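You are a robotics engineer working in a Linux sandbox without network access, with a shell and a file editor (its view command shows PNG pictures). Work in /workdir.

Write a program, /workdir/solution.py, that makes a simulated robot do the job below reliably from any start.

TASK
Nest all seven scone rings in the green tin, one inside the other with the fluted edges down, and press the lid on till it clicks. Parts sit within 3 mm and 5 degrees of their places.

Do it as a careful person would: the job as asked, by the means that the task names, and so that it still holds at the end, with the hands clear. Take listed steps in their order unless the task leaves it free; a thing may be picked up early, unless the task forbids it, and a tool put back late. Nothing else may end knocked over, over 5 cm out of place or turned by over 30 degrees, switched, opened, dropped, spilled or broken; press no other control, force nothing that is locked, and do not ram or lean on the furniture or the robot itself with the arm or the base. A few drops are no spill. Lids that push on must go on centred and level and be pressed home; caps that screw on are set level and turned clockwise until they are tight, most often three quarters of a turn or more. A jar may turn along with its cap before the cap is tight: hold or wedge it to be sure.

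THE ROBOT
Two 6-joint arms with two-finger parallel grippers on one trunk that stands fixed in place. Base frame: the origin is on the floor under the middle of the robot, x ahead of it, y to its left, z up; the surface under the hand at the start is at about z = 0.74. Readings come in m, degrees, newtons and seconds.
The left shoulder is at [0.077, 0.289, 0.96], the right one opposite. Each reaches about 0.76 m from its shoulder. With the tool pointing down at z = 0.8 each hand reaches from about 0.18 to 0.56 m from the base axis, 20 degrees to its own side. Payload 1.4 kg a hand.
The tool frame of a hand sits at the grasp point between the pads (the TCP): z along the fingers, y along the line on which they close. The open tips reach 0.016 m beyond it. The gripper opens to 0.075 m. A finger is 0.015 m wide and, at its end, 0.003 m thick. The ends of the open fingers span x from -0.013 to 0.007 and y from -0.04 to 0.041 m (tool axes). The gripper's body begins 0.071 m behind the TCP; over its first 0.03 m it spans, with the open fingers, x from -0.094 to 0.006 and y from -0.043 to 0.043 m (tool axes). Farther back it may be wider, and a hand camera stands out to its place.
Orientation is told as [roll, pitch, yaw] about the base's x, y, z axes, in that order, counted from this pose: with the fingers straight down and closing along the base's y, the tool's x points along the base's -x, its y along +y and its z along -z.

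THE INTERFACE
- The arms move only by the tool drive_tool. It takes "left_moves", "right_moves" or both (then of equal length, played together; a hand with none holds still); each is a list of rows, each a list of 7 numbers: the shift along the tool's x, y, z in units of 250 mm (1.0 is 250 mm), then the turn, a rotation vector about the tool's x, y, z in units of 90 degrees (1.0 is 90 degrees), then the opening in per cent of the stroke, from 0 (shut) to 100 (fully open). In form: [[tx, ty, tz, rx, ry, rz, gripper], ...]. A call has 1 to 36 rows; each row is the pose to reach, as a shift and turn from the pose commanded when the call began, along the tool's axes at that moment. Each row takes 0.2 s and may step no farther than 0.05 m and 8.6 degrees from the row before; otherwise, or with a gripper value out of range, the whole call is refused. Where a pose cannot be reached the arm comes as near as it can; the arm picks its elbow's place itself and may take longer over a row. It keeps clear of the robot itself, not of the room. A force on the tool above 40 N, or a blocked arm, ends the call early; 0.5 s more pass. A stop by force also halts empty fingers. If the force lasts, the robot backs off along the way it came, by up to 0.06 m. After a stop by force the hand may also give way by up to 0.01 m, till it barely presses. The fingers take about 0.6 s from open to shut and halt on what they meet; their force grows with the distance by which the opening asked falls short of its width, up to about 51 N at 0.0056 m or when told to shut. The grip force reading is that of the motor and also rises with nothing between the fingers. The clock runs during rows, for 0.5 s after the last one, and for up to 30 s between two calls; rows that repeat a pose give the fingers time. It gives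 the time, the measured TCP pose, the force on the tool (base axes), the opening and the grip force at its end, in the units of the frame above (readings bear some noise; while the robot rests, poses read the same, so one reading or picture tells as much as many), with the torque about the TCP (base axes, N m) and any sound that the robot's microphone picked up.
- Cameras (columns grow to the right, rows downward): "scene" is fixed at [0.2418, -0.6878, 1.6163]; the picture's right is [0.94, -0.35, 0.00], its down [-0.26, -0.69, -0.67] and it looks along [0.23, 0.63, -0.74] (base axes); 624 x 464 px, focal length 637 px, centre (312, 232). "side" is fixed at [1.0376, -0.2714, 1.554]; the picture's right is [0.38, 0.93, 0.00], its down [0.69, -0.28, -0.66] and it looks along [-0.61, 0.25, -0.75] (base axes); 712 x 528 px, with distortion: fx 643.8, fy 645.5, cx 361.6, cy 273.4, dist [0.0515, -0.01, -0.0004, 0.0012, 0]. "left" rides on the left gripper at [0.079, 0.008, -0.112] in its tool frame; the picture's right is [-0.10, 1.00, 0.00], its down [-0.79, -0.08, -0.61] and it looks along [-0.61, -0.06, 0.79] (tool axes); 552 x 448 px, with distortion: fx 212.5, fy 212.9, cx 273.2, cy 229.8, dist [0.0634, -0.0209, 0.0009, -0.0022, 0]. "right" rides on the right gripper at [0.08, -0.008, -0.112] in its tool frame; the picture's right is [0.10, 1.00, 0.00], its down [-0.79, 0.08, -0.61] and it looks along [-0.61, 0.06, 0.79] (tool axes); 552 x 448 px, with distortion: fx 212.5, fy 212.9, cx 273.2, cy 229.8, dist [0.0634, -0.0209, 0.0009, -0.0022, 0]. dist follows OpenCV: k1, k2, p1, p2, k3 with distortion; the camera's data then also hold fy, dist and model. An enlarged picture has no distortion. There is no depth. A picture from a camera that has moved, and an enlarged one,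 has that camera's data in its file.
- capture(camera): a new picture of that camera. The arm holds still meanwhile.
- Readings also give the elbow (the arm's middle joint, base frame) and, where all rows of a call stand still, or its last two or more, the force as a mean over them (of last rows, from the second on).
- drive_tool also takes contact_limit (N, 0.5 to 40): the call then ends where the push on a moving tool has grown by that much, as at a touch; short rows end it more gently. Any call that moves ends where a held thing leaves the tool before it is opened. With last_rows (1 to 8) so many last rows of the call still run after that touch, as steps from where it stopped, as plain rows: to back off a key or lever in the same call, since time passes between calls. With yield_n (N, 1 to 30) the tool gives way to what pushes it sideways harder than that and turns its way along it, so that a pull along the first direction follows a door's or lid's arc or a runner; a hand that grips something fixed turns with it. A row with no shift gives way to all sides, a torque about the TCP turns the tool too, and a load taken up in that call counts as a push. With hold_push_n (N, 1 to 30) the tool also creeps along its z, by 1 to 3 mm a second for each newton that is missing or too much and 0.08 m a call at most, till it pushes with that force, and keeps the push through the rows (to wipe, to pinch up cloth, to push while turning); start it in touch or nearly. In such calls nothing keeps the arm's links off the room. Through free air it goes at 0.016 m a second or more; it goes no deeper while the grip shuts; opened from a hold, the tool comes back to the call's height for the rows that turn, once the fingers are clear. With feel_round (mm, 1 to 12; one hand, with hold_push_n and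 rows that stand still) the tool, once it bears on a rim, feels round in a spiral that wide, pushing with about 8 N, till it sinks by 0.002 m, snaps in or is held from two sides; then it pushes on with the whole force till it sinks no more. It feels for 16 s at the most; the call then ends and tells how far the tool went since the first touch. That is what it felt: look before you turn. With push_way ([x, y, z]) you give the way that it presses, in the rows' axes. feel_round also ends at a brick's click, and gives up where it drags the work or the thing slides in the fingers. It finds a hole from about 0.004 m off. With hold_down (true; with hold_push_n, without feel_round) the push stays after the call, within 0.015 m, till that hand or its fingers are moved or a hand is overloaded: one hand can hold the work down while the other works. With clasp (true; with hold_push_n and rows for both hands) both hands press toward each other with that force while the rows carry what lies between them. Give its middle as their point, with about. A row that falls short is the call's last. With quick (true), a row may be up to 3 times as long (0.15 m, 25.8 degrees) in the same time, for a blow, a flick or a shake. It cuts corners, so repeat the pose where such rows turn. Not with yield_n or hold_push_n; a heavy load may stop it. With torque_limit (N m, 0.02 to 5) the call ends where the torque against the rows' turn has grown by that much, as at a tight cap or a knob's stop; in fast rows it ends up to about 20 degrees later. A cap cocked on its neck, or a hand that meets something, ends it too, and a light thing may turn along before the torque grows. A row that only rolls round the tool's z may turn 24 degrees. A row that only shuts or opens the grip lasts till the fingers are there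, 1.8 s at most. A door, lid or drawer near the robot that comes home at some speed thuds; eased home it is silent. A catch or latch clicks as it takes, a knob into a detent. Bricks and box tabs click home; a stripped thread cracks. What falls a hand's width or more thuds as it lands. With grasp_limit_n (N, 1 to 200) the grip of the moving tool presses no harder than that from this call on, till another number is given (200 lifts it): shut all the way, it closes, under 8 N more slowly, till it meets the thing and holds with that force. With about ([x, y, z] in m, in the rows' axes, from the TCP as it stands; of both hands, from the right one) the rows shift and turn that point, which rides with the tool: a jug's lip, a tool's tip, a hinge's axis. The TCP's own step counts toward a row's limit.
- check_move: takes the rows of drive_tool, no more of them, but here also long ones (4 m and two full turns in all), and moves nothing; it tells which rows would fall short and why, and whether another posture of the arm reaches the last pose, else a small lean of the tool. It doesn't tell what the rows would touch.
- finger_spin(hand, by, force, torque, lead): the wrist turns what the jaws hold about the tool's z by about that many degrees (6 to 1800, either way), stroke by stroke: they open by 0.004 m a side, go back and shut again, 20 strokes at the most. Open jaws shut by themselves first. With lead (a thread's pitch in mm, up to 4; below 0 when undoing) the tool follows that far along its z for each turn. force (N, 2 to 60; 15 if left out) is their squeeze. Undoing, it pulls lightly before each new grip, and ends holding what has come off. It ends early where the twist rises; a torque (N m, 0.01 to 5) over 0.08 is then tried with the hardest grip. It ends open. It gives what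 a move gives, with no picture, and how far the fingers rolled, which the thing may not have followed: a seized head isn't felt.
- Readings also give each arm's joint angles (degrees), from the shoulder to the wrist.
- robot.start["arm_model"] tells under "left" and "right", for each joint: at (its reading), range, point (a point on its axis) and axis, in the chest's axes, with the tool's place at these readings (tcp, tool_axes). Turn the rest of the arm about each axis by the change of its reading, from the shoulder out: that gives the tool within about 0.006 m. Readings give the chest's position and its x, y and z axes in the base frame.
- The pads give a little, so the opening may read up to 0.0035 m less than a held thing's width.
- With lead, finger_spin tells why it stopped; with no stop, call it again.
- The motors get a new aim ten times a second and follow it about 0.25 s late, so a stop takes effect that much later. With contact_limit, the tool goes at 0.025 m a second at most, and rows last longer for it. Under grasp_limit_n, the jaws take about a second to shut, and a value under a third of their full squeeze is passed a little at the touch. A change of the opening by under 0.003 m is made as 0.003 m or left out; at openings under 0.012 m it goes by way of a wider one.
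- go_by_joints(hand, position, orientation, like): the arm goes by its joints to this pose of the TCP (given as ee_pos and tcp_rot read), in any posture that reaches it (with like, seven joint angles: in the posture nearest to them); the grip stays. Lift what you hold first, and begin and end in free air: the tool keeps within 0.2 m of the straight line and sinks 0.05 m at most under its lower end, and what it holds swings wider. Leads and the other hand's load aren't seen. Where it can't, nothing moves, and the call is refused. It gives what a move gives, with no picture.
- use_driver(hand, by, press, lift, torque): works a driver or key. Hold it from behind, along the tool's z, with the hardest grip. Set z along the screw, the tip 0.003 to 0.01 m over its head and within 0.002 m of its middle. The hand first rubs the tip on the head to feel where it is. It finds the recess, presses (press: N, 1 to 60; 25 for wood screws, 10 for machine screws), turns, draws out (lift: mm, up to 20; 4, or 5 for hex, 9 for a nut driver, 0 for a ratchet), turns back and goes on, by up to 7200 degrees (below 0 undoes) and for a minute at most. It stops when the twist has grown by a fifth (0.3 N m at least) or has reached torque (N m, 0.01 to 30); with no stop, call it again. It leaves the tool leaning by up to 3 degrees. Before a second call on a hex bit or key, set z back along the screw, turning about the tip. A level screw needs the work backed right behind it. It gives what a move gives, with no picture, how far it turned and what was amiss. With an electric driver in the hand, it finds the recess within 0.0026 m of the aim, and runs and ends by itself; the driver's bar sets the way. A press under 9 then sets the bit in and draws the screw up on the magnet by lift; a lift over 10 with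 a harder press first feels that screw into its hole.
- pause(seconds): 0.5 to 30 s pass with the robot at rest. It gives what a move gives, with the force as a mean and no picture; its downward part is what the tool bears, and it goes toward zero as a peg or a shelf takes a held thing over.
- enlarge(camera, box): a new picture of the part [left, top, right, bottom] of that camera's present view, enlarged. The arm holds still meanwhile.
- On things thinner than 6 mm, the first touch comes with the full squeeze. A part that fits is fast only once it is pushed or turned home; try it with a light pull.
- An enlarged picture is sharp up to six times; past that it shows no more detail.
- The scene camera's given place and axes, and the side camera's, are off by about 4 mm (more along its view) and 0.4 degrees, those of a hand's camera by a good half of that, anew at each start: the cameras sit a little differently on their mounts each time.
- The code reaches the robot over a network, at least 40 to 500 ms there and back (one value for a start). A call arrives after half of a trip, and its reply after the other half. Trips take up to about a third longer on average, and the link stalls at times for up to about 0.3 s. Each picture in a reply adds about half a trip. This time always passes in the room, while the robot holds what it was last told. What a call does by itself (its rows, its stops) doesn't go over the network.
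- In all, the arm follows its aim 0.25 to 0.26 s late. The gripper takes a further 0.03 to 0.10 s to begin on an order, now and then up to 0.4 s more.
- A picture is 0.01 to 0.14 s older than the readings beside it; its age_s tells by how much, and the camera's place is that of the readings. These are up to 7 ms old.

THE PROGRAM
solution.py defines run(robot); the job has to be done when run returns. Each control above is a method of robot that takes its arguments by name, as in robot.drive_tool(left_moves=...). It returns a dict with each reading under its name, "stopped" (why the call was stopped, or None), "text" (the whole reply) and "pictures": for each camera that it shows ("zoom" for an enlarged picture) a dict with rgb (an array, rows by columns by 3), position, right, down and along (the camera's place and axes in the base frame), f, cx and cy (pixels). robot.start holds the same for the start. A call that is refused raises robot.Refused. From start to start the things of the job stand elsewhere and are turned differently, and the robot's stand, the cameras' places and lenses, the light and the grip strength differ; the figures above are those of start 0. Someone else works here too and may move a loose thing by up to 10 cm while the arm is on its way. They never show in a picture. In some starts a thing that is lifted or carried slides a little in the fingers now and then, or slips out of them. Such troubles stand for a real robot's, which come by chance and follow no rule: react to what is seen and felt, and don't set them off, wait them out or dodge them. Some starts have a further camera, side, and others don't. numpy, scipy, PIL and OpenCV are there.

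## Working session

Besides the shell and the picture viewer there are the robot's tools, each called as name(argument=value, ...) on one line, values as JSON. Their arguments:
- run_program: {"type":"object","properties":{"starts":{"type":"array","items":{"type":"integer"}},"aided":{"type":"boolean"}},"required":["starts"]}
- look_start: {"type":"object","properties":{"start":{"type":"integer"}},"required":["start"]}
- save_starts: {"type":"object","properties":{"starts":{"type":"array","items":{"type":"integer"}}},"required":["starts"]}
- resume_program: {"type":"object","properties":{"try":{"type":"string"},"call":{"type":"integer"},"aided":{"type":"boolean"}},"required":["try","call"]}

Start 0 reads:
clock: 0.0
left_ee_pos: [0.3169, 0.1103, 0.9635]
left_tcp_rot: [0.1, -0.5, -0.1]
left_ft_force: [0.5, -0.8, 0.5]
left_wrist_torque: [0.01, 0.03, 0.01]
left_finger_gap: 0.075
left_grip_force: 0.0
left_joint angles: [32.3, 18.0, 0.0, 87.3, 74.3, 90.3, 32.3]
left_elbow: [0.146, 0.246, 1.2109]
right_ee_pos: [0.2599, -0.4699, 0.9622]
right_tcp_rot: [-0.5, 0.4, -0.1]
right_ft_force: [-0.3, 0.8, -0.6]
right_wrist_torque: [-0.02, 0.04, 0.04]
right_finger_gap: 0.075
right_grip_force: 0.1
right_joint angles: [-34.5, 5.7, 0.0, 102.8, 71.6, 90.6, -34.3]
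right_elbow: [0.098, -0.326, 1.2231]
chest position: [0.0001, 0.0001, 0.9601]
chest axes: [[1.0, -0.0004, 0.0], [0.0004, 1.0, 0.0], [0.0, 0.0, 1.0]]
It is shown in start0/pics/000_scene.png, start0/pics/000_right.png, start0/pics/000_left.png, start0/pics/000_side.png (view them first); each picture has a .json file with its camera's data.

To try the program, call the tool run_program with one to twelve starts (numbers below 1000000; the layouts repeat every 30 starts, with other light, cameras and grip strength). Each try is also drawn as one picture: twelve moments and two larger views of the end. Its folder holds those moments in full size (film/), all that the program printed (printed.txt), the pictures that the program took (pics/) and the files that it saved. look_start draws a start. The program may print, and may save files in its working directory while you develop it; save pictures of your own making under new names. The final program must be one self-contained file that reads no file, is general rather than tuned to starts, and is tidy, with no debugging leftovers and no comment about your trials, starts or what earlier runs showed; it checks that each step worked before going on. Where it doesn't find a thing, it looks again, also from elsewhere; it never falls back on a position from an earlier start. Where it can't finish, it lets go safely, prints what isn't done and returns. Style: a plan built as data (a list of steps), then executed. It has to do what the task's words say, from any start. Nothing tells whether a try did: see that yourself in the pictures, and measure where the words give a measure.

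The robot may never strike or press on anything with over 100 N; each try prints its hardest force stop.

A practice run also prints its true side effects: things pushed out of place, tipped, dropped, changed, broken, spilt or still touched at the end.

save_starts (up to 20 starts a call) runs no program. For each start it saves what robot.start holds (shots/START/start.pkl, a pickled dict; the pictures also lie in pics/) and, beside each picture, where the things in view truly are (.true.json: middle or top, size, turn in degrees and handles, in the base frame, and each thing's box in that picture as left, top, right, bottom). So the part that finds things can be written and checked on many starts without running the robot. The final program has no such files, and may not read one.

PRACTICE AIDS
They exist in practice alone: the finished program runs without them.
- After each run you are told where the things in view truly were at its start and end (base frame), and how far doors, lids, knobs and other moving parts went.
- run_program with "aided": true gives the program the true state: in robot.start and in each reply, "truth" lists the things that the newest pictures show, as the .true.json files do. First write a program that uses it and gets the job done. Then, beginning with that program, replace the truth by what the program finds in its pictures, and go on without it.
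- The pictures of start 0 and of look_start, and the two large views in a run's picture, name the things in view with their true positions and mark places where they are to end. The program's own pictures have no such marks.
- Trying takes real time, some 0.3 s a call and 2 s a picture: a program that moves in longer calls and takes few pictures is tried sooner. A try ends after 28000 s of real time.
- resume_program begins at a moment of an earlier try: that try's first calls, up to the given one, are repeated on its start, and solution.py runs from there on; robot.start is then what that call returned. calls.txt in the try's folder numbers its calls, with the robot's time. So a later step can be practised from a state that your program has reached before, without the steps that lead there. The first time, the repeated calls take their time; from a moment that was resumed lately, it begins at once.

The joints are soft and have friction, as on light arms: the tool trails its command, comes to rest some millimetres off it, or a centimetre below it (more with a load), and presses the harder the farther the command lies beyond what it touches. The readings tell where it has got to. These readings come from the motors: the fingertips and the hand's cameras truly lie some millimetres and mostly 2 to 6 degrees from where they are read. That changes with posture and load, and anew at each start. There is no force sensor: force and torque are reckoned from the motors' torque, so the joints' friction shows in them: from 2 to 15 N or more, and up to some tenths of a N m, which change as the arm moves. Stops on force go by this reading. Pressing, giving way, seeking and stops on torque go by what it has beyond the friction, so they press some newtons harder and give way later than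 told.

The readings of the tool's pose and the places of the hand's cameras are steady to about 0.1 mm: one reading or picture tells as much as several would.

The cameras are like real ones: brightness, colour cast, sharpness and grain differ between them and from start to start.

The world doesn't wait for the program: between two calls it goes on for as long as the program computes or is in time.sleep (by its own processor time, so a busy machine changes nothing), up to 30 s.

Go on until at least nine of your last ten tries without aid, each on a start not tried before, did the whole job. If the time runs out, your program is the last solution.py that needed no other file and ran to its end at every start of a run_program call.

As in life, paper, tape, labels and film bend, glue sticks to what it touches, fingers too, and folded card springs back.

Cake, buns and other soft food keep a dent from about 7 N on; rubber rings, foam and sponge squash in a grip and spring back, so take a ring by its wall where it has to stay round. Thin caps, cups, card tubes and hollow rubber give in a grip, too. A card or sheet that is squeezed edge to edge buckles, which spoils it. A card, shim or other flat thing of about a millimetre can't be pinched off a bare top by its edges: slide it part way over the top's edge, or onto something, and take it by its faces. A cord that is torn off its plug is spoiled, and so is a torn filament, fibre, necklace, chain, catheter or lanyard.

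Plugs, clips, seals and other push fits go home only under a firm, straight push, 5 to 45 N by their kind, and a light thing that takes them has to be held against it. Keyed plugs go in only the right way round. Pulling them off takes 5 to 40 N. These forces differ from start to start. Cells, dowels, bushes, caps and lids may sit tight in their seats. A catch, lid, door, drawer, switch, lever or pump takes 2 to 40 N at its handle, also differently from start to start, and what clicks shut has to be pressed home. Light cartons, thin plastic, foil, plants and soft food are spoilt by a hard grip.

```bash
cd /workdir; ls -laR . | head -50; cat start0/pics/*.json; nproc; free -g; python3 -c "import numpy, scipy, cv2, PIL; print(numpy.__version__, scipy.__version__, cv2.__version__, PIL.__version__)"; python3 --version; pip list 2>/dev/null
```

```text
.:
total 16
drwxr-xr-x  4 agent agent 4096 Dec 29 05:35 .
drwxr-xr-x 22 root  root  4096 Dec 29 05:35 ..
drwxr-xr-x  2 agent agent 4096 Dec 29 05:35 pics
drwxr-xr-x  3 agent agent 4096 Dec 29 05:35 start0

./pics:
total 8
drwxr-xr-x 2 agent agent 4096 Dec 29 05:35 .
drwxr-xr-x 4 agent agent 4096 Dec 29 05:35 ..

./start0:
total 12
drwxr-xr-x 3 agent agent 4096 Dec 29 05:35 .
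drwxr-xr-x 4 agent agent 4096 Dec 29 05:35 ..
drwxr-xr-x 2 agent agent 4096 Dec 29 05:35 pics

./start0/pics:
total 1684
drwxr-xr-x 2 agent agent   4096 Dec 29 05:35 .
drwxr-xr-x 3 agent agent   4096 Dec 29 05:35 ..
-rw-r--r-- 1 agent agent    277 Jan  1  1970 000_left.json
-rw-r--r-- 1 agent agent 344013 Jan  1  1970 000_left.png
-rw-r--r-- 1 agent agent    279 Jan  1  1970 000_right.json
-rw-r--r-- 1 agent agent 327307 Jan  1  1970 000_right.png
-rw-r--r-- 1 agent agent    199 Jan  1  1970 000_scene.json
-rw-r--r-- 1 agent agent 433635 Jan  1  1970 000_scene.png
-rw-r--r-- 1 agent agent    273 Jan  1  1970 000_side.json
-rw-r--r-- 1 agent agent 591400 Jan  1  1970 000_side.png
{"position": [0.2367, 0.1182, 1.0744], "right": [0.0982, 0.9951, 0.0012], "down": [0.7815, -0.0779, 0.619], "along": [0.6162, -0.0599, -0.7854], "f": 212.5, "cx": 273.2, "cy": 229.8, "fy": 212.9, "dist": [0.0634, -0.0209, 0.0009, -0.0022, 0], "model": "radial", "age_s": 0.034}{"position": [0.1812, -0.4763, 1.0742], "right": [-0.0954, 0.9954, -0.0084], "down": [0.7906, 0.0809, 0.6069], "along": [0.6048, 0.0513, -0.7946], "f": 212.5, "cx": 273.2, "cy": 229.8, "fy": 212.9, "dist": [0.0634, -0.0209, 0.0009, -0.0022, 0], "model": "radial", "age_s": 0.051}{"position": [0.2418, -0.6878, 1.6163], "right": [0.9368, -0.3498, 0.0], "down": [-0.2592, -0.6941, -0.6717], "along": [0.2349, 0.6292, -0.7409], "f": 637.4, "cx": 312.0, "cy": 232.0, "age_s": 0.043}{"position": [1.0376, -0.2714, 1.554], "right": [0.3788, 0.9255, 0.0], "down": [0.6928, -0.2836, -0.663], "along": [-0.6136, 0.2512, -0.7486], "f": 643.8, "cx": 361.6, "cy": 273.4, "fy": 645.5, "dist": [0.0515, -0.01, -0.0004, 0.0012, 0], "model": "radial", "age_s": 0.027}2
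               total        used        free      shared  buff/cache   available
Mem:               3           0           3           0           0           3
Swap:              0           0           0
2.3.5 1.16.1 4.12.0 12.3.0
Python 3.13.15
```

View /workdir/start0/pics/000_scene.png

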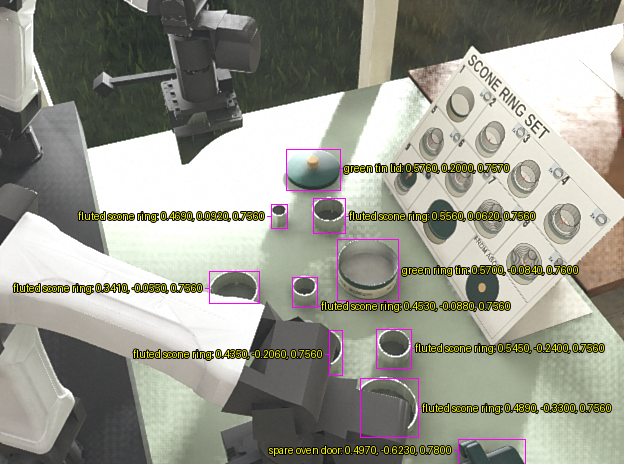

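View /workdir/start0/pics/000_right.png

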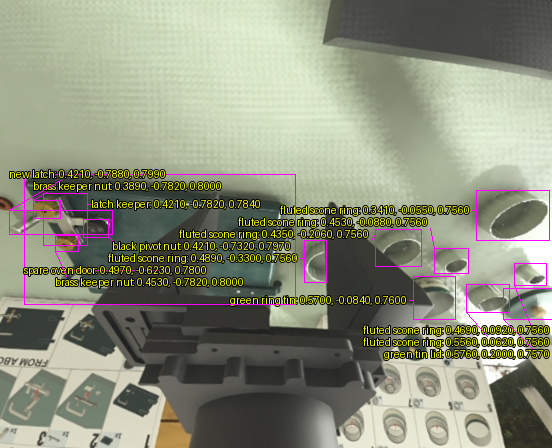

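View /workdir/start0/pics/000_left.png

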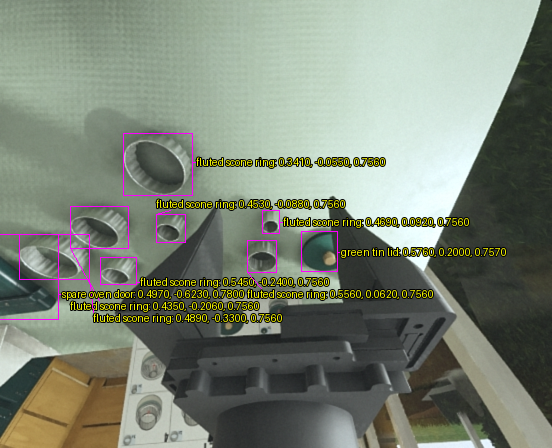

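View /workdir/start0/pics/000_side.png

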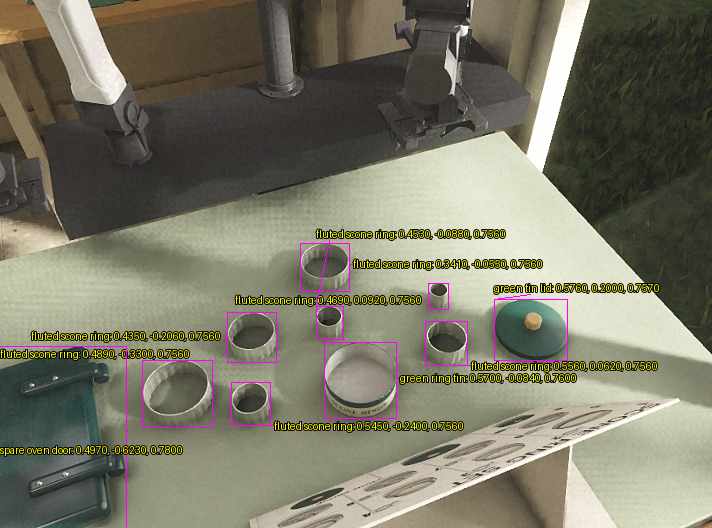

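save_starts(starts=[0,1,2,3,4,5,6,7,8,9,10,11,12,13,14,15,16,17,18,19])

```text
shots/0: start.pkl, pics/000_scene.true.json, pics/000_right.true.json, pics/000_left.true.json, pics/000_side.true.json
shots/1: start.pkl, pics/000_scene.true.json, pics/000_right.true.json, pics/000_left.true.json, pics/000_side.true.json
shots/2: start.pkl, pics/000_scene.true.json, pics/000_right.true.json, pics/000_left.true.json, pics/000_side.true.json
shots/3: start.pkl, pics/000_scene.true.json, pics/000_right.true.json, pics/000_left.true.json, pics/000_side.true.json
shots/4: start.pkl, pics/000_scene.true.json, pics/000_right.true.json, pics/000_left.true.json, pics/000_side.true.json
shots/5: start.pkl, pics/000_scene.true.json, pics/000_right.true.json, pics/000_left.true.json, pics/000_side.true.json
shots/6: start.pkl, pics/000_scene.true.json, pics/000_right.true.json, pics/000_left.true.json, pics/000_side.true.json
shots/7: start.pkl, pics/000_scene.true.json, pics/000_right.true.json, pics/000_left.true.json, pics/000_side.true.json
shots/8: start.pkl, pics/000_scene.true.json, pics/000_right.true.json, pics/000_left.true.json, pics/000_side.true.json
shots/9: start.pkl, pics/000_scene.true.json, pics/000_right.true.json, pics/000_left.true.json, pics/000_side.true.json
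shots/10: start.pkl, pics/000_scene.true.json, pics/000_right.true.json, pics/000_left.true.json, pics/000_side.true.json
shots/11: start.pkl, pics/000_scene.true.json, pics/000_right.true.json, pics/000_left.true.json, pics/000_side.true.json
shots/12: start.pkl, pics/000_scene.true.json, pics/000_right.true.json, pics/000_left.true.json, pics/000_side.true.json
shots/13: start.pkl, pics/000_scene.true.json, pics/000_right.true.json, pics/000_left.true.json, pics/000_side.true.json
shots/14: start.pkl, pics/000_scene.true.json, pics/000_right.true.json, pics/000_left.true.json, pics/000_side.true.json
shots/15: start.pkl, pics/000_scene.true.json, pics/000_right.true.json, pics/000_left.true.json, pics/000_side.true.json
shots/16: start.pkl, pics/000_scene.true.json, pics/000_right.true.json, pics/000_left.true.json, pics/000_side.true.json
shots/17: start.pkl, pics/000_scene.true.json, pics/000_right.true.json, pics/000_left.true.json, pics/000_side.true.json
shots/18: start.pkl, pics/000_scene.true.json, pics/000_right.true.json, pics/000_left.true.json, pics/000_side.true.json
shots/19: start.pkl, pics/000_scene.true.json, pics/000_right.true.json, pics/000_left.true.json, pics/000_side.true.json
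```

save_starts(starts=[20,21,22,23,24,25,26,27,28,29])

```text
shots/20: start.pkl, pics/000_scene.true.json, pics/000_right.true.json, pics/000_left.true.json, pics/000_side.true.json
shots/21: start.pkl, pics/000_scene.true.json, pics/000_right.true.json, pics/000_left.true.json, pics/000_side.true.json
shots/22: start.pkl, pics/000_scene.true.json, pics/000_right.true.json, pics/000_left.true.json, pics/000_side.true.json
shots/23: start.pkl, pics/000_scene.true.json, pics/000_right.true.json, pics/000_left.true.json, pics/000_side.true.json
shots/24: start.pkl, pics/000_scene.true.json, pics/000_right.true.json, pics/000_left.true.json, pics/000_side.true.json
shots/25: start.pkl, pics/000_scene.true.json, pics/000_right.true.json, pics/000_left.true.json, pics/000_side.true.json
shots/26: start.pkl, pics/000_scene.true.json, pics/000_right.true.json, pics/000_left.true.json, pics/000_side.true.json
shots/27: start.pkl, pics/000_scene.true.json, pics/000_right.true.json, pics/000_left.true.json, pics/000_side.true.json
shots/28: start.pkl, pics/000_scene.true.json, pics/000_right.true.json, pics/000_left.true.json, pics/000_side.true.json
shots/29: start.pkl, pics/000_scene.true.json, pics/000_right.true.json, pics/000_left.true.json, pics/000_side.true.json
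```

```bash
cd /workdir; ls shots/0 shots/0/pics; cat shots/0/pics/000_side.true.json; echo; python3 -c "
import pickle
s=pickle.load(open('shots/0/start.pkl','rb'))
for k,v in s.items():
    if k=='pictures':
        for c,p in v.items(): print(c,{kk:(vv if kk!='rgb' else vv.shape) for kk,vv in p.items()})
    else: print(k,':',v)
"
```

```text
shots/0:
pics
start.pkl

shots/0/pics:
000_left.json
000_left.png
000_left.true.json
000_right.json
000_right.png
000_right.true.json
000_scene.json
000_scene.png
000_scene.true.json
000_side.json
000_side.png
000_side.true.json
{"time_s": 0.0, "things": [{"name": "green ring tin", "centre": [0.57, -0.084, 0.76], "size": [0.102, 0.102, 0.04], "yaw": 64.0, "tilt": 0, "foot_top_z": [0.74, 0.78], "box": [324, 342, 396, 418]}, {"name": "fluted scone ring", "centre": [0.469, 0.092, 0.756], "size": [0.03, 0.03, 0.032], "yaw": -120.0, "tilt": 0, "foot_top_z": [0.74, 0.772], "box": [428, 283, 448, 309]}, {"name": "fluted scone ring", "centre": [0.453, -0.088, 0.756], "size": [0.04, 0.04, 0.032], "yaw": 61.0, "tilt": 0, "foot_top_z": [0.74, 0.772], "box": [316, 306, 343, 339]}, {"name": "fluted scone ring", "centre": [0.545, -0.24, 0.756], "size": [0.05, 0.05, 0.032], "yaw": -2.0, "tilt": 0, "foot_top_z": [0.74, 0.772], "box": [231, 382, 270, 425]}, {"name": "fluted scone ring", "centre": [0.556, 0.062, 0.756], "size": [0.06, 0.06, 0.032], "yaw": 126.0, "tilt": 0, "foot_top_z": [0.74, 0.772], "box": [425, 321, 467, 365]}, {"name": "fluted scone ring", "centre": [0.435, -0.206, 0.756], "size": [0.07, 0.07, 0.032], "yaw": 17.0, "tilt": 0, "foot_top_z": [0.74, 0.772], "box": [227, 312, 276, 362]}, {"name": "fluted scone ring", "centre": [0.341, -0.055, 0.756], "size": [0.08, 0.08, 0.032], "yaw": 58.0, "tilt": 0, "foot_top_z": [0.74, 0.772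], "box": [300, 243, 349, 291]}, {"name": "fluted scone ring", "centre": [0.489, -0.33, 0.756], "size": [0.09, 0.09, 0.032], "yaw": -93.0, "tilt": 0, "foot_top_z": [0.74, 0.772], "box": [142, 360, 212, 427]}, {"name": "green tin lid", "centre": [0.576, 0.2, 0.757], "size": [0.11, 0.11, 0.033], "yaw": -4.0, "tilt": 0, "foot_top_z": [0.74, 0.773], "box": [494, 299, 567, 360]}, {"name": "black pivot nut", "centre": [0.421, -0.732, 0.797], "size": [0.028, 0.028, 0.021], "yaw": -90.0, "tilt": 0, "foot_top_z": [0.787, 0.808]}, {"name": "spare oven door", "centre": [0.497, -0.623, 0.78], "size": [0.418, 0.27, 0.081], "yaw": -90.0, "tilt": 0, "foot_top_z": [0.74, 0.821], "box": [-13, 346, 126, 551]}, {"name": "brass keeper nut", "centre": [0.389, -0.782, 0.8], "size": [0.025, 0.025, 0.016], "yaw": -90.0, "tilt": 0, "foot_top_z": [0.792, 0.808]}, {"name": "latch keeper", "centre": [0.421, -0.782, 0.784], "size": [0.018, 0.086, 0.016], "yaw": -90.0, "tilt": 0, "foot_top_z": [0.776, 0.792]}, {"name": "brass keeper nut", "centre": [0.453, -0.782, 0.8], "size": [0.025, 0.025, 0.016], "yaw": -90.0, "tilt": 0, "foot_top_z": [0.792, 0.808]}, {"name": "new latch", "centre": [0.421, -0.788, 0.799], "size": [0.136, 0.024, 0.042], "yaw": -90.0, "tilt": 0, "foot_top_z": [0.778, 0.82]}]}
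stopped : None
text : clock: 0.0
left_ee_pos: [0.3169, 0.1103, 0.9635]
left_tcp_rot: [0.1, -0.5, -0.1]
left_ft_force: [0.5, -0.8, 0.5]
left_wrist_torque: [0.01, 0.03, 0.01]
left_finger_gap: 0.075
left_grip_force: 0.0
left_joint angles: [32.3, 18.0, 0.0, 87.3, 74.3, 90.3, 32.3]
left_elbow: [0.146, 0.246, 1.2109]
right_ee_pos: [0.2599, -0.4699, 0.9622]
right_tcp_rot: [-0.5, 0.4, -0.1]
right_ft_force: [-0.3, 0.8, -0.6]
right_wrist_torque: [-0.02, 0.04, 0.04]
right_finger_gap: 0.075
right_grip_force: 0.1
right_joint angles: [-34.5, 5.7, 0.0, 102.8, 71.6, 90.6, -34.3]
right_elbow: [0.098, -0.326, 1.2231]
chest position: [0.0001, 0.0001, 0.9601]
chest axes: [[1.0, -0.0004, 0.0], [0.0004, 1.0, 0.0], [0.0, 0.0, 1.0]]
clock : 0.0
left_ee_pos : [0.3169, 0.1103, 0.9635]
left_tcp_rot : [0.1, -0.5, -0.1]
left_ft_force : [0.5, -0.8, 0.5]
left_wrist_torque : [0.01, 0.03, 0.01]
left_finger_gap : 0.075
left_grip_force : 0.0
left_joint angles : [32.3, 18.0, 0.0, 87.3, 74.3, 90.3, 32.3]
left_elbow : [0.146, 0.246, 1.2109]
right_ee_pos : [0.2599, -0.4699, 0.9622]
right_tcp_rot : [-0.5, 0.4, -0.1]
right_ft_force : [-0.3, 0.8, -0.6]
right_wrist_torque : [-0.02, 0.04, 0.04]
right_finger_gap : 0.075
right_grip_force : 0.1
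right_joint angles : [-34.5, 5.7, 0.0, 102.8, 71.6, 90.6, -34.3]
right_elbow : [0.098, -0.326, 1.2231]
chest position : [0.0001, 0.0001, 0.9601]
chest axes : [[1.0, -0.0004, 0.0], [0.0004, 1.0, 0.0], [0.0, 0.0, 1.0]]
scene {'position': array([ 0.2418, -0.6878,  1.6163]), 'right': array([ 0.9368, -0.3498,  0.    ]), 'down': array([-0.2592, -0.6941, -0.6717]), 'along': array([ 0.2349,  0.6292, -0.7409]), 'f': 637.4, 'cx': 312.0, 'cy': 232.0, 'age_s': 0.043, 'rgb': (464, 624, 3)}
right {'position': array([ 0.1812, -0.4763,  1.0742]), 'right': array([-0.0954,  0.9954, -0.0084]), 'down': array([0.7906, 0.0809, 0.6069]), 'along': array([ 0.6048,  0.0513, -0.7946]), 'f': 212.5, 'cx': 273.2, 'cy': 229.8, 'fy': 212.9, 'dist': array([ 0.0634, -0.0209,  0.0009, -0.0022,  0.    ]), 'model': 'radial', 'age_s': 0.051, 'rgb': (448, 552, 3)}
left {'position': array([0.2367, 0.1182, 1.0744]), 'right': array([0.0982, 0.9951, 0.0012]), 'down': array([ 0.7815, -0.0779,  0.619 ]), 'along': array([ 0.6162, -0.0599, -0.7854]), 'f': 212.5, 'cx': 273.2, 'cy': 229.8, 'fy': 212.9, 'dist': array([ 0.0634, -0.0209,  0.0009, -0.0022,  0.    ]), 'model': 'radial', 'age_s': 0.034, 'rgb': (448, 552, 3)}
side {'position': array([ 1.0376, -0.2714,  1.554 ]), 'right': array([0.3788, 0.9255, 0.    ]), 'down': array([ 0.6928, -0.2836, -0.663 ]), 'along': array([-0.6136,  0.2512, -0.7486]), 'f': 643.8, 'cx': 361.6, 'cy': 273.4, 'fy': 645.5, 'dist': array([ 0.0515, -0.01  , -0.0004,  0.0012,  0.    ]), 'model': 'radial', 'age_s': 0.027, 'rgb': (528, 712, 3)}
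arm_model : {'left': {'at': [32.31, 18.05, 0.01, 87.26, 74.34, 90.29, 32.28], 'range': [[-148.0, 173.0], [-88.0, 118.0], [0.0, 0.0], [2.0, 175.0], [-88.0, 88.0], [2.0, 178.0], [-118.0, 118.0]], 'point': [[0.06, 0.3, -0.0409], [0.0769, 0.2893, 0.0], [0.0769, 0.2893, 0.0], [0.146, 0.2456, 0.251], [0.3591, 0.1108, 0.2442], [0.3929, 0.0894, 0.1705], [0.3598, 0.1106, 0.1349]], 'axis': [[0.0, 0.0, -1.0], [0.5345, 0.8451, 0.0], [0.0, 0.0, 0.0], [0.5345, 0.8451, 0.0], [0.5345, 0.8451, 0.0], [0.8451, -0.5345, 0.0062], [-0.0079, -0.0009, 1.0]], 'slides': [False, False, False, False, False, False, False], 'tcp': [0.3168, 0.1107, 0.0036], 'tool_axes': [[-1.0, 0.0006, -0.0079], [0.0006, 1.0, 0.0009], [0.0079, 0.0009, -1.0]]}, 'right': {'at': [-34.46, 5.67, 0.0, 102.75, 71.61, 90.62, -34.35], 'range': [[-148.0, 173.0], [-88.0, 118.0], [0.0, 0.0], [2.0, 175.0], [-88.0, 88.0], [2.0, 178.0], [-118.0, 118.0]], 'point': [[0.06, -0.3, -0.0409], [0.0765, -0.3113, 0.0], [0.0765, -0.3113, 0.0], [0.098, -0.326, 0.2627], [0.3053, -0.4683, 0.2422], [0.3378, -0.4906, 0.1682], [0.305, -0.4686, 0.1329]], 'axis': [[0.0, 0.0, 1.0], [0.5658, 0.8245, 0.0], [0.0, 0.0, 0.0], [0.5658, 0.8245, 0.0], [0.5658, 0.8245, 0.0], [-0.8245, 0.5658, 0.0005], [-0.0066, -0.0087, -0.9999]], 'slides': [False, False, False, False, False, False, False], 'tcp': [0.2601, -0.4697, 0.0022], 'tool_axes': [[-1.0, 0.002, 0.0066], [0.002, 1.0, -0.0087], [-0.0066, -0.0087, -0.9999]]}}
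```

```bash
cd /workdir; cat > /tmp/ls.py <<'E'
import pickle, json, glob
import numpy as np
for i in range(30):
    s=pickle.load(open(f'shots/{i}/start.pkl','rb'))
    th={}
    for f in glob.glob(f'shots/{i}/pics/*.true.json'):
        for t in json.load(open(f))['things']:
            th[(t['name'],tuple(t['centre']))]=t
    print('---',i,list(s['pictures']),s['left_ee_pos'],s['right_ee_pos'],s['chest position'], s['pictures']['scene']['position'])
    r=sorted([t for t in th.values() if 'scone ring' in t['name']],key=lambda t:t['size'][0])
    print('  rings',' '.join(f"{t['size'][0]*1000:.0f}x{t['size'][2]*1000:.0f}({t['centre'][0]:.3f},{t['centre'][1]:.3f},t{t['tilt']})" for t in r))
    for t in th.values():
        if 'tin' in t['name']: print('  ',t['name'],t['centre'],t['size'],t['tilt'],t['foot_top_z'])
    print('   other',[ (t['name'],t['centre'][:2]) for t in th.values() if 'tin' not in t['name'] and 'scone ring' not in t['name']])
E
python3 /tmp/ls.py
```

```text
--- 0 ['scene', 'right', 'left', 'side'] [0.3169, 0.1103, 0.9635] [0.2599, -0.4699, 0.9622] [0.0001, 0.0001, 0.9601] [ 0.2418 -0.6878  1.6163]
  rings 30x32(0.469,0.092,t0) 40x32(0.453,-0.088,t0) 50x32(0.545,-0.240,t0) 60x32(0.556,0.062,t0) 70x32(0.435,-0.206,t0) 80x32(0.341,-0.055,t0) 90x32(0.489,-0.330,t0)
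   green ring tin [0.57, -0.084, 0.76] [0.102, 0.102, 0.04] 0 [0.74, 0.78]
   green tin lid [0.576, 0.2, 0.757] [0.11, 0.11, 0.033] 0 [0.74, 0.773]
   other [('black pivot nut', [0.421, -0.732]), ('spare oven door', [0.497, -0.623]), ('brass keeper nut', [0.389, -0.782]), ('latch keeper', [0.421, -0.782]), ('brass keeper nut', [0.453, -0.782]), ('new latch', [0.421, -0.788])]
--- 1 ['scene', 'right', 'left', 'side'] [0.3609, 0.2475, 0.9627] [0.2776, -0.4388, 1.0045] [-0.0001, -0.0, 0.9599] [ 1.0981 -0.0687  1.5356]
  rings 30x32(0.650,0.040,t0) 40x32(0.438,-0.012,t0) 50x32(0.434,-0.134,t0) 60x32(0.376,0.145,t0) 70x32(0.331,-0.256,t0) 80x32(0.520,0.100,t0) 90x32(0.549,-0.255,t0)
   green ring tin [0.539, -0.062, 0.76] [0.102, 0.102, 0.04] 0 [0.74, 0.78]
   green tin lid [0.584, 0.239, 0.757] [0.11, 0.11, 0.033] 0 [0.74, 0.773]
   other [('spare oven door', [0.497, -0.623]), ('black pivot nut', [0.421, -0.732]), ('brass keeper nut', [0.389, -0.782]), ('latch keeper', [0.421, -0.782]), ('brass keeper nut', [0.453, -0.782]), ('new latch', [0.421, -0.788])]
--- 2 ['scene', 'right', 'left', 'side'] [0.2866, 0.2728, 1.0062] [0.2967, -0.4027, 0.9597] [-0.0001, 0.0, 0.9601] [ 0.666  -0.6835  1.5713]
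  rings 30x32(0.575,-0.231,t0) 40x32(0.240,-0.094,t0) 50x32(0.602,-0.042,t0) 60x32(0.445,0.271,t0) 70x32(0.364,-0.031,t0) 80x32(0.605,0.110,t0) 90x32(0.466,-0.202,t0)
   green ring tin [0.436, 0.119, 0.76] [0.102, 0.102, 0.04] 0 [0.74, 0.78]
   green tin lid [0.597, 0.265, 0.757] [0.11, 0.11, 0.033] 0 [0.74, 0.773]
   other [('spare oven door', [0.497, -0.573]), ('black pivot nut', [0.421, -0.682]), ('brass keeper nut', [0.389, -0.732]), ('latch keeper', [0.421, -0.732]), ('brass keeper nut', [0.453, -0.732]), ('new latch', [0.421, -0.738])]
--- 3 ['scene', 'right', 'left', 'side'] [0.2915, 0.1657, 0.9939] [0.2796, -0.4407, 1.0108] [-0.0001, -0.0001, 0.9601] [1.0677 0.3156 1.503 ]
  rings 30x32(0.344,-0.244,t0) 40x32(0.383,0.044,t0) 50x32(0.244,-0.193,t0) 60x32(0.300,0.042,t0) 70x32(0.596,-0.168,t0) 80x32(0.575,0.150,t0) 90x32(0.527,-0.302,t0)
   green ring tin [0.463, -0.109, 0.76] [0.102, 0.102, 0.04] 0 [0.74, 0.78]
   green tin lid [0.577, 0.311, 0.757] [0.11, 0.11, 0.033] 0 [0.74, 0.773]
   other [('black pivot nut', [0.421, -0.682]), ('spare oven door', [0.497, -0.573]), ('brass keeper nut', [0.389, -0.732]), ('latch keeper', [0.421, -0.732]), ('brass keeper nut', [0.453, -0.732]), ('new latch', [0.421, -0.738])]
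--- 4 ['scene', 'right', 'left', 'side'] [0.2707, 0.2902, 1.0108] [0.2729, 0.0108, 0.9628] [0.0001, -0.0002, 0.9601] [ 0.7283 -0.3919  1.4565]
  rings 30x32(0.318,0.161,t0) 40x32(0.505,0.450,t0) 50x32(0.564,0.232,t0) 60x32(0.231,0.330,t0) 70x32(0.381,0.278,t0) 80x32(0.388,0.463,t0) 90x32(0.553,0.056,t0)
   green ring tin [0.73, 0.188, 0.76] [0.102, 0.102, 0.04] 0 [0.74, 0.78]
   green tin lid [0.294, 0.557, 0.757] [0.11, 0.11, 0.033] 0 [0.74, 0.773]
   other []
--- 5 ['scene', 'right', 'left', 'side'] [0.2977, 0.1545, 1.0098] [0.2827, -0.4306, 0.9608] [-0.0, 0.0001, 0.96] [ 0.6028 -0.7462  1.5281]
  rings 30x32(0.334,-0.206,t0) 40x32(0.467,0.059,t0) 50x32(0.520,-0.345,t0) 60x32(0.295,-0.086,t0) 70x32(0.603,-0.011,t0) 80x32(0.407,0.245,t0) 90x32(0.512,-0.241,t0)
   green ring tin [0.46, -0.045, 0.76] [0.102, 0.102, 0.04] 0 [0.74, 0.78]
   green tin lid [0.593, 0.292, 0.757] [0.11, 0.11, 0.033] 0 [0.74, 0.773]
   other [('spare oven door', [0.497, -0.623]), ('black pivot nut', [0.421, -0.732]), ('brass keeper nut', [0.389, -0.782]), ('latch keeper', [0.421, -0.782]), ('brass keeper nut', [0.453, -0.782]), ('new latch', [0.421, -0.788])]
--- 6 ['scene', 'right', 'left', 'side'] [0.2743, 0.3895, 0.9636] [0.2711, 0.0391, 0.9624] [0.0, -0.0001, 0.96] [ 0.7344 -0.3731  1.4938]
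  rings 30x32(0.422,0.209,t0) 40x32(0.298,0.467,t0) 50x32(0.482,0.096,t0) 60x32(0.537,0.247,t0) 70x32(0.433,0.337,t0) 80x32(0.468,0.457,t0) 90x32(0.685,0.200,t0)
   green ring tin [0.298, 0.147, 0.76] [0.102, 0.102, 0.04] 0 [0.74, 0.78]
   green tin lid [0.295, 0.627, 0.757] [0.11, 0.11, 0.033] 0 [0.74, 0.773]
   other [('leaflet', [0.675, 0.5])]
--- 7 ['scene', 'right', 'left', 'side'] [0.331, 0.2185, 0.9618] [0.2786, -0.4437, 0.961] [-0.0001, 0.0001, 0.96] [ 0.8926 -0.5     1.4447]
  rings 30x32(0.475,0.132,t0) 40x32(0.485,0.233,t0) 50x32(0.546,-0.192,t0) 60x32(0.266,0.005,t0) 70x32(0.386,0.020,t0) 80x32(0.638,-0.061,t0) 90x32(0.321,-0.211,t0)
   green ring tin [0.527, -0.07, 0.76] [0.102, 0.102, 0.04] 0 [0.74, 0.78]
   green tin lid [0.351, 0.244, 0.757] [0.11, 0.11, 0.033] 0 [0.74, 0.773]
   other [('spare oven door', [0.497, -0.623]), ('black pivot nut', [0.421, -0.732]), ('brass keeper nut', [0.389, -0.782]), ('latch keeper', [0.421, -0.782]), ('brass keeper nut', [0.453, -0.782]), ('new latch', [0.421, -0.788])]
--- 8 ['scene', 'right', 'left', 'side'] [0.2578, 0.3416, 0.9633] [0.3933, -0.2998, 0.9618] [-0.0001, 0.0, 0.9598] [ 0.7019 -0.4434  1.5722]
  rings 30x32(0.387,0.265,t0) 40x32(0.469,0.463,t0) 50x32(0.538,0.120,t0) 60x32(0.274,0.268,t0) 70x32(0.621,0.196,t0) 80x32(0.396,0.582,t0) 90x32(0.752,0.112,t0)
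   green ring tin [0.592, 0.326, 0.76] [0.102, 0.102, 0.04] 0 [0.74, 0.78]
   green tin lid [0.292, 0.468, 0.757] [0.11, 0.11, 0.033] 0 [0.74, 0.773]
   other []
--- 9 ['scene', 'right', 'left', 'side'] [0.3143, 0.235, 1.0291] [0.2881, -0.4214, 0.9617] [0.0001, 0.0001, 0.96] [ 1.1505 -0.3124  1.4864]
  rings 30x32(0.500,-0.014,t0) 40x32(0.351,-0.119,t0) 50x32(0.368,-0.224,t0) 60x32(0.579,-0.029,t0) 70x32(0.245,-0.066,t0) 80x32(0.339,0.226,t0) 90x32(0.599,-0.209,t0)
   green ring tin [0.503, 0.075, 0.76] [0.102, 0.102, 0.04] 0 [0.74, 0.78]
   green tin lid [0.629, 0.338, 0.757] [0.11, 0.11, 0.033] 0 [0.74, 0.773]
   other [('black pivot nut', [0.421, -0.632]), ('spare oven door', [0.497, -0.523]), ('brass keeper nut', [0.389, -0.682]), ('latch keeper', [0.421, -0.682]), ('brass keeper nut', [0.453, -0.682]), ('new latch', [0.421, -0.688])]
--- 10 ['scene', 'right', 'left', 'side'] [0.3169, 0.1116, 0.9633] [0.3138, -0.1133, 0.9633] [0.0001, 0.0, 0.96] [ 0.0764 -1.0998  1.5592]
  rings 30x32(0.460,0.148,t0) 40x32(0.309,-0.079,t0) 50x32(0.609,-0.194,t0) 60x32(0.611,-0.064,t0) 70x32(0.413,-0.325,t0) 80x32(0.487,0.049,t0) 90x32(0.607,-0.334,t0)
   green ring tin [0.48, -0.116, 0.76] [0.102, 0.102, 0.04] 0 [0.74, 0.78]
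   green tin lid [0.571, 0.292, 0.757] [0.11, 0.11, 0.033] 0 [0.74, 0.773]
   other []
--- 11 ['scene', 'right', 'left', 'side'] [0.3449, 0.1964, 0.9634] [0.2734, -0.4441, 0.9601] [-0.0001, 0.0001, 0.9598] [0.882  0.0745 1.6877]
  rings 30x32(0.390,0.110,t0) 40x32(0.561,-0.055,t0) 50x32(0.481,-0.099,t0) 60x32(0.369,0.190,t0) 70x32(0.466,-0.203,t0) 80x32(0.496,0.082,t0) 90x32(0.547,-0.343,t0)
   green ring tin [0.307, -0.12, 0.76] [0.102, 0.102, 0.04] 0 [0.74, 0.78]
   green tin lid [0.552, 0.255, 0.757] [0.11, 0.11, 0.033] 0 [0.74, 0.773]
   other [('spare oven door', [0.497, -0.623]), ('black pivot nut', [0.421, -0.732]), ('brass keeper nut', [0.389, -0.782]), ('latch keeper', [0.421, -0.782]), ('brass keeper nut', [0.453, -0.782]), ('new latch', [0.421, -0.787])]
--- 12 ['scene', 'right', 'left', 'side'] [0.2753, 0.3226, 0.9628] [0.3156, -0.3497, 0.9578] [0.0, -0.0, 0.9598] [ 0.6061 -0.6361  1.3892]
  rings 30x32(0.489,0.055,t0) 40x32(0.203,0.425,t0) 50x32(0.576,0.045,t0) 60x32(0.239,0.239,t0) 70x32(0.486,0.219,t0) 80x32(0.342,0.168,t0) 90x32(0.664,0.153,t0)
   green ring tin [0.432, 0.346, 0.76] [0.102, 0.102, 0.04] 0 [0.74, 0.78]
   green tin lid [0.316, 0.49, 0.757] [0.11, 0.11, 0.033] 0 [0.74, 0.773]
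   other [('leaflet', [0.63, 0.452])]
--- 13 ['scene', 'right', 'left', 'side'] [0.3104, 0.1259, 0.9638] [0.2744, -0.4459, 0.9906] [0.0, -0.0001, 0.96] [ 0.7752 -0.6786  1.4242]
  rings 30x32(0.517,0.159,t0) 40x32(0.310,-0.005,t0) 50x32(0.503,-0.108,t0) 60x32(0.414,0.188,t0) 70x32(0.481,0.061,t0) 80x32(0.617,0.093,t0) 90x32(0.560,-0.214,t0)
   green ring tin [0.372, -0.196, 0.76] [0.102, 0.102, 0.04] 0 [0.74, 0.78]
   green tin lid [0.428, 0.326, 0.757] [0.11, 0.11, 0.033] 0 [0.74, 0.773]
   other [('black pivot nut', [0.421, -0.632]), ('brass keeper nut', [0.389, -0.682]), ('spare oven door', [0.497, -0.523]), ('latch keeper', [0.421, -0.682]), ('brass keeper nut', [0.453, -0.682]), ('new latch', [0.421, -0.688])]
--- 14 ['scene', 'right', 'left', 'side'] [0.2909, 0.1651, 1.0] [0.2715, -0.4458, 1.014] [-0.0001, -0.0002, 0.9601] [ 0.8827 -0.6972  1.4525]
  rings 30x32(0.431,-0.156,t0) 40x32(0.486,-0.002,t0) 50x32(0.317,-0.052,t0) 60x32(0.352,0.033,t0) 70x32(0.527,-0.265,t0) 80x32(0.369,0.234,t0) 90x32(0.324,-0.280,t0)
   green ring tin [0.577, -0.123, 0.76] [0.102, 0.102, 0.04] 0 [0.74, 0.78]
   green tin lid [0.653, 0.226, 0.757] [0.11, 0.11, 0.033] 0 [0.74, 0.773]
   other [('spare oven door', [0.497, -0.623]), ('black pivot nut', [0.421, -0.732]), ('brass keeper nut', [0.389, -0.782]), ('latch keeper', [0.421, -0.782]), ('brass keeper nut', [0.453, -0.782]), ('new latch', [0.421, -0.788])]
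--- 15 ['scene', 'right', 'left', 'side'] [0.3566, 0.2525, 0.9626] [0.2813, -0.4311, 0.9612] [0.0, -0.0001, 0.96] [1.1754 0.1174 1.3642]
  rings 30x32(0.322,-0.025,t0) 40x32(0.517,0.061,t0) 50x32(0.383,-0.303,t0) 60x32(0.429,0.167,t0) 70x32(0.602,0.064,t0) 80x32(0.324,0.097,t0) 90x32(0.563,-0.195,t0)
   green ring tin [0.495, -0.06, 0.76] [0.102, 0.102, 0.04] 0 [0.74, 0.78]
   green tin lid [0.6, 0.216, 0.757] [0.11, 0.11, 0.033] 0 [0.74, 0.773]
   other [('black pivot nut', [0.421, -0.682]), ('spare oven door', [0.497, -0.573]), ('brass keeper nut', [0.389, -0.732]), ('latch keeper', [0.421, -0.732]), ('brass keeper nut', [0.453, -0.732]), ('new latch', [0.421, -0.738])]
--- 16 ['scene', 'right', 'left', 'side'] [0.2981, 0.1475, 1.0232] [0.2954, -0.1561, 1.0003] [-0.0, 0.0001, 0.9599] [ 1.0478 -0.38    1.4633]
  rings 30x32(0.397,0.048,t0) 40x32(0.509,0.026,t0) 50x32(0.342,-0.134,t0) 60x32(0.329,0.035,t0) 70x32(0.639,-0.134,t0) 80x32(0.639,-0.023,t0) 90x32(0.578,-0.350,t0)
   green ring tin [0.509, -0.146, 0.76] [0.102, 0.102, 0.04] 0 [0.74, 0.78]
   green tin lid [0.563, 0.244, 0.757] [0.11, 0.11, 0.033] 0 [0.74, 0.773]
   other []
--- 17 ['scene', 'right', 'left', 'side'] [0.3087, 0.1316, 0.9969] [0.275, -0.4434, 1.0065] [-0.0001, -0.0001, 0.9601] [ 0.9873 -0.5117  1.5094]
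  rings 30x32(0.391,-0.008,t0) 40x32(0.414,0.064,t0) 50x32(0.457,-0.185,t0) 60x32(0.398,0.154,t0) 70x32(0.390,-0.092,t0) 80x32(0.583,0.082,t0) 90x32(0.524,-0.345,t0)
   green ring tin [0.597, -0.14, 0.76] [0.102, 0.102, 0.04] 0 [0.74, 0.78]
   green tin lid [0.583, 0.291, 0.757] [0.11, 0.11, 0.033] 0 [0.74, 0.773]
   other [('spare oven door', [0.497, -0.623]), ('black pivot nut', [0.421, -0.732]), ('brass keeper nut', [0.389, -0.782]), ('latch keeper', [0.421, -0.782]), ('brass keeper nut', [0.453, -0.782]), ('new latch', [0.421, -0.788])]
--- 18 ['scene', 'right', 'left', 'side'] [0.3022, 0.1455, 0.9633] [0.3092, -0.1173, 0.9635] [0.0002, -0.0, 0.9602] [ 0.1788 -0.6974  1.3947]
  rings 30x32(0.283,0.062,t0) 40x32(0.324,-0.021,t0) 50x32(0.635,-0.272,t0) 60x32(0.495,0.072,t0) 70x32(0.627,-0.093,t0) 80x32(0.599,0.070,t0) 90x32(0.347,-0.263,t0)
   green ring tin [0.459, -0.091, 0.76] [0.102, 0.102, 0.04] 0 [0.74, 0.78]
   green tin lid [0.427, 0.225, 0.757] [0.11, 0.11, 0.033] 0 [0.74, 0.773]
   other []
--- 19 ['scene', 'right', 'left', 'side'] [0.3025, 0.1424, 0.9637] [0.2674, -0.4522, 0.9963] [0.0001, -0.0, 0.96] [ 0.7242 -0.9945  1.7644]
  rings 30x32(0.371,0.012,t0) 40x32(0.479,-0.061,t0) 50x32(0.371,-0.241,t0) 60x32(0.592,0.047,t0) 70x32(0.575,-0.193,t0) 80x32(0.457,0.108,t0) 90x32(0.650,-0.347,t0)
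   green ring tin [0.367, -0.121, 0.76] [0.102, 0.102, 0.04] 0 [0.74, 0.78]
   green tin lid [0.61, 0.292, 0.757] [0.11, 0.11, 0.033] 0 [0.74, 0.773]
   other [('spare oven door', [0.497, -0.623]), ('black pivot nut', [0.421, -0.732]), ('brass keeper nut', [0.389, -0.782]), ('latch keeper', [0.421, -0.782]), ('brass keeper nut', [0.453, -0.782]), ('new latch', [0.421, -0.788])]
--- 20 ['scene', 'right', 'left', 'side'] [0.3363, 0.2942, 0.9632] [0.3045, -0.3844, 0.9608] [0.0001, -0.0001, 0.9598] [ 0.2513 -0.5974  1.7029]
  rings 30x32(0.617,0.048,t0) 40x32(0.425,0.203,t0) 50x32(0.439,0.049,t0) 60x32(0.326,0.196,t0) 70x32(0.499,-0.051,t0) 80x32(0.571,0.138,t0) 90x32(0.471,-0.174,t0)
   green ring tin [0.293, 0.062, 0.76] [0.102, 0.102, 0.04] 0 [0.74, 0.78]
   green tin lid [0.662, 0.273, 0.757] [0.11, 0.11, 0.033] 0 [0.74, 0.773]
   other [('spare oven door', [0.497, -0.573]), ('black pivot nut', [0.421, -0.682]), ('brass keeper nut', [0.389, -0.732]), ('latch keeper', [0.421, -0.732]), ('brass keeper nut', [0.453, -0.732]), ('new latch', [0.421, -0.738])]
--- 21 ['scene', 'right', 'left', 'side'] [0.2188, 0.3275, 1.0206] [0.308, -0.3019, 1.02] [0.0, -0.0, 0.9601] [ 0.6612 -0.5279  1.5531]
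  rings 30x32(0.529,0.348,t0) 40x32(0.310,0.405,t0) 50x32(0.619,0.297,t0) 60x32(0.421,0.436,t0) 70x32(0.659,0.033,t0) 80x32(0.447,0.255,t0) 90x32(0.712,0.181,t0)
   green ring tin [0.519, 0.114, 0.76] [0.102, 0.102, 0.04] 0 [0.74, 0.78]
   green tin lid [0.369, 0.57, 0.757] [0.11, 0.11, 0.033] 0 [0.74, 0.773]
   other []
--- 22 ['scene', 'right', 'left', 'side'] [0.2757, 0.2826, 0.9628] [0.2999, -0.3963, 0.9591] [0.0, -0.0001, 0.9601] [ 1.2274 -0.5558  1.703 ]
  rings 30x32(0.413,-0.061,t0) 40x32(0.327,-0.179,t0) 50x32(0.482,-0.137,t0) 60x32(0.296,-0.027,t0) 70x32(0.514,0.003,t0) 80x32(0.312,0.210,t0) 90x32(0.562,-0.246,t0)
   green ring tin [0.509, 0.192, 0.76] [0.102, 0.102, 0.04] 0 [0.74, 0.78]
   green tin lid [0.5, 0.391, 0.757] [0.11, 0.11, 0.033] 0 [0.74, 0.773]
   other [('black pivot nut', [0.421, -0.632]), ('spare oven door', [0.497, -0.523]), ('brass keeper nut', [0.389, -0.682]), ('latch keeper', [0.421, -0.682]), ('brass keeper nut', [0.453, -0.682]), ('new latch', [0.421, -0.688])]
--- 23 ['scene', 'right', 'left', 'side'] [0.3055, 0.1337, 0.9636] [0.3075, -0.1292, 0.9631] [-0.0, -0.0002, 0.9601] [ 0.0229 -0.8707  1.6969]
  rings 30x32(0.383,-0.134,t0) 40x32(0.470,-0.093,t0) 50x32(0.415,-0.234,t0) 60x32(0.366,0.161,t0) 70x32(0.332,0.000,t0) 80x32(0.474,0.039,t0) 90x32(0.586,-0.267,t0)
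   green ring tin [0.582, -0.127, 0.76] [0.102, 0.102, 0.04] 0 [0.74, 0.78]
   green tin lid [0.569, 0.247, 0.757] [0.11, 0.11, 0.033] 0 [0.74, 0.773]
   other []
--- 24 ['scene', 'right', 'left', 'side'] [0.2646, 0.2941, 0.9629] [0.3056, -0.3831, 0.9597] [0.0001, -0.0, 0.9599] [ 0.0049 -0.4243  1.6585]
  rings 30x32(0.464,0.006,t0) 40x32(0.645,0.099,t0) 50x32(0.705,-0.249,t0) 60x32(0.445,0.330,t0) 70x32(0.475,-0.212,t0) 80x32(0.350,0.067,t0) 90x32(0.588,-0.164,t0)
   green ring tin [0.484, 0.195, 0.76] [0.102, 0.102, 0.04] 0 [0.74, 0.78]
   green tin lid [0.649, 0.27, 0.757] [0.11, 0.11, 0.033] 0 [0.74, 0.773]
   other [('black pivot nut', [0.471, -0.632]), ('spare oven door', [0.547, -0.523]), ('brass keeper nut', [0.439, -0.682]), ('latch keeper', [0.471, -0.682]), ('brass keeper nut', [0.503, -0.682]), ('new latch', [0.471, -0.688])]
--- 25 ['scene', 'right', 'left', 'side'] [0.3149, 0.2387, 0.9629] [0.2871, -0.422, 1.0003] [0.0, 0.0, 0.9599] [ 0.9218 -0.6718  1.4271]
  rings 30x32(0.499,-0.136,t0) 40x32(0.608,0.027,t0) 50x32(0.496,-0.312,t0) 60x32(0.412,0.119,t0) 70x32(0.609,-0.153,t0) 80x32(0.529,0.151,t0) 90x32(0.336,-0.234,t0)
   green ring tin [0.458, -0.015, 0.76] [0.102, 0.102, 0.04] 0 [0.74, 0.78]
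   green tin lid [0.615, 0.331, 0.757] [0.11, 0.11, 0.033] 0 [0.74, 0.773]
   other [('black pivot nut', [0.421, -0.682]), ('spare oven door', [0.497, -0.573]), ('brass keeper nut', [0.389, -0.732]), ('latch keeper', [0.421, -0.732]), ('brass keeper nut', [0.453, -0.732]), ('new latch', [0.421, -0.737])]
--- 26 ['scene', 'right', 'left', 'side'] [0.3493, 0.1884, 0.9633] [0.3196, -0.0936, 0.9631] [-0.0001, 0.0001, 0.9597] [ 0.0187 -1.0029  1.6554]
  rings 30x32(0.435,0.019,t0) 40x32(0.357,-0.134,t0) 50x32(0.253,-0.127,t0) 60x32(0.424,0.091,t0) 70x32(0.473,-0.340,t0) 80x32(0.555,0.062,t0) 90x32(0.598,-0.272,t0)
   green ring tin [0.514, -0.08, 0.76] [0.102, 0.102, 0.04] 0 [0.74, 0.78]
   green tin lid [0.59, 0.254, 0.757] [0.11, 0.11, 0.033] 0 [0.74, 0.773]
   other []
--- 27 ['scene', 'right', 'left', 'side'] [0.354, 0.1789, 0.9631] [0.3054, -0.1327, 0.9633] [-0.0, 0.0002, 0.96] [1.1663 0.2195 1.9384]
  rings 30x32(0.637,-0.066,t0) 40x32(0.323,-0.116,t0) 50x32(0.367,-0.312,t0) 60x32(0.317,0.042,t0) 70x32(0.417,-0.218,t0) 80x32(0.539,0.087,t0) 90x32(0.560,-0.338,t0)
   green ring tin [0.45, -0.065, 0.76] [0.102, 0.102, 0.04] 0 [0.74, 0.78]
   green tin lid [0.612, 0.282, 0.757] [0.11, 0.11, 0.033] 0 [0.74, 0.773]
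   other []
--- 28 ['scene', 'right', 'left', 'side'] [0.3066, 0.3583, 0.997] [0.2724, 0.0256, 0.9623] [-0.0, 0.0001, 0.96] [ 0.7253 -0.3834  1.4933]
  rings 30x32(0.321,0.184,t0) 40x32(0.410,0.307,t0) 50x32(0.534,-0.027,t0) 60x32(0.426,0.468,t0) 70x32(0.485,0.363,t0) 80x32(0.472,0.101,t0) 90x32(0.581,0.220,t0)
   green ring tin [0.316, 0.404, 0.76] [0.102, 0.102, 0.04] 0 [0.74, 0.78]
   green tin lid [0.29, 0.652, 0.757] [0.11, 0.11, 0.033] 0 [0.74, 0.773]
   other [('leaflet', [0.65, 0.473])]
--- 29 ['scene', 'right', 'left', 'side'] [0.3042, 0.1383, 1.0176] [0.3125, -0.1145, 0.9625] [0.0001, -0.0, 0.9601] [0.9365 0.3495 1.3977]
  rings 30x32(0.598,-0.082,t0) 40x32(0.551,0.014,t0) 50x32(0.441,-0.196,t0) 60x32(0.561,0.173,t0) 70x32(0.545,-0.200,t0) 80x32(0.337,-0.082,t0) 90x32(0.534,-0.330,t0)
   green ring tin [0.48, -0.076, 0.76] [0.102, 0.102, 0.04] 0 [0.74, 0.78]
   green tin lid [0.403, 0.218, 0.757] [0.11, 0.11, 0.033] 0 [0.74, 0.773]
   other []
```

```bash
cd /workdir; mkdir -p tmp; cat > /tmp/m.py <<'E'
from PIL import Image, ImageDraw
import sys
for cam in ['scene','side']:
  for g in range(0,30,10):
    W,H=480,360
    im=Image.new('RGB',(W*4,H*3))
    for k,i in enumerate(range(g,g+10)):
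        a=Image.open(f'shots/{i}/pics/000_{cam}.png').convert('RGB'); print(i,cam,a.size,end='; ')
        a.thumbnail((W,H))
        ImageDraw.Draw(a).text((3,3),str(i),fill=(255,0,0))
        im.paste(a,(k%4*W,k//4*H))
    im.save(f'tmp/m_{cam}_{g}.png')
E
python3 /tmp/m.py
```

```text
0 scene (624, 464); 1 scene (624, 464); 2 scene (624, 464); 3 scene (624, 464); 4 scene (624, 464); 5 scene (624, 464); 6 scene (624, 464); 7 scene (624, 464); 8 scene (624, 464); 9 scene (624, 464); 10 scene (624, 464); 11 scene (624, 464); 12 scene (624, 464); 13 scene (624, 464); 14 scene (624, 464); 15 scene (624, 464); 16 scene (624, 464); 17 scene (624, 464); 18 scene (624, 464); 19 scene (624, 464); 20 scene (624, 464); 21 scene (624, 464); 22 scene (624, 464); 23 scene (624, 464); 24 scene (624, 464); 25 scene (624, 464); 26 scene (624, 464); 27 scene (624, 464); 28 scene (624, 464); 29 scene (624, 464); 0 side (712, 528); 1 side (712, 528); 2 side (712, 528); 3 side (712, 528); 4 side (712, 528); 5 side (712, 528); 6 side (712, 528); 7 side (712, 528); 8 side (712, 528); 9 side (712, 528); 10 side (712, 528); 11 side (712, 528); 12 side (712, 528); 13 side (712, 528); 14 side (712, 528); 15 side (712, 528); 16 side (712, 528); 17 side (712, 528); 18 side (712, 528); 19 side (712, 528); 20 side (712, 528); 21 side (712, 528); 22 side (712, 528); 23 side (712, 528); 24 side (712, 528); 25 side (712, 528); 26 side (712, 528); 27 side (712, 528); 28 side (712, 528); 29 side (712, 528); 
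```

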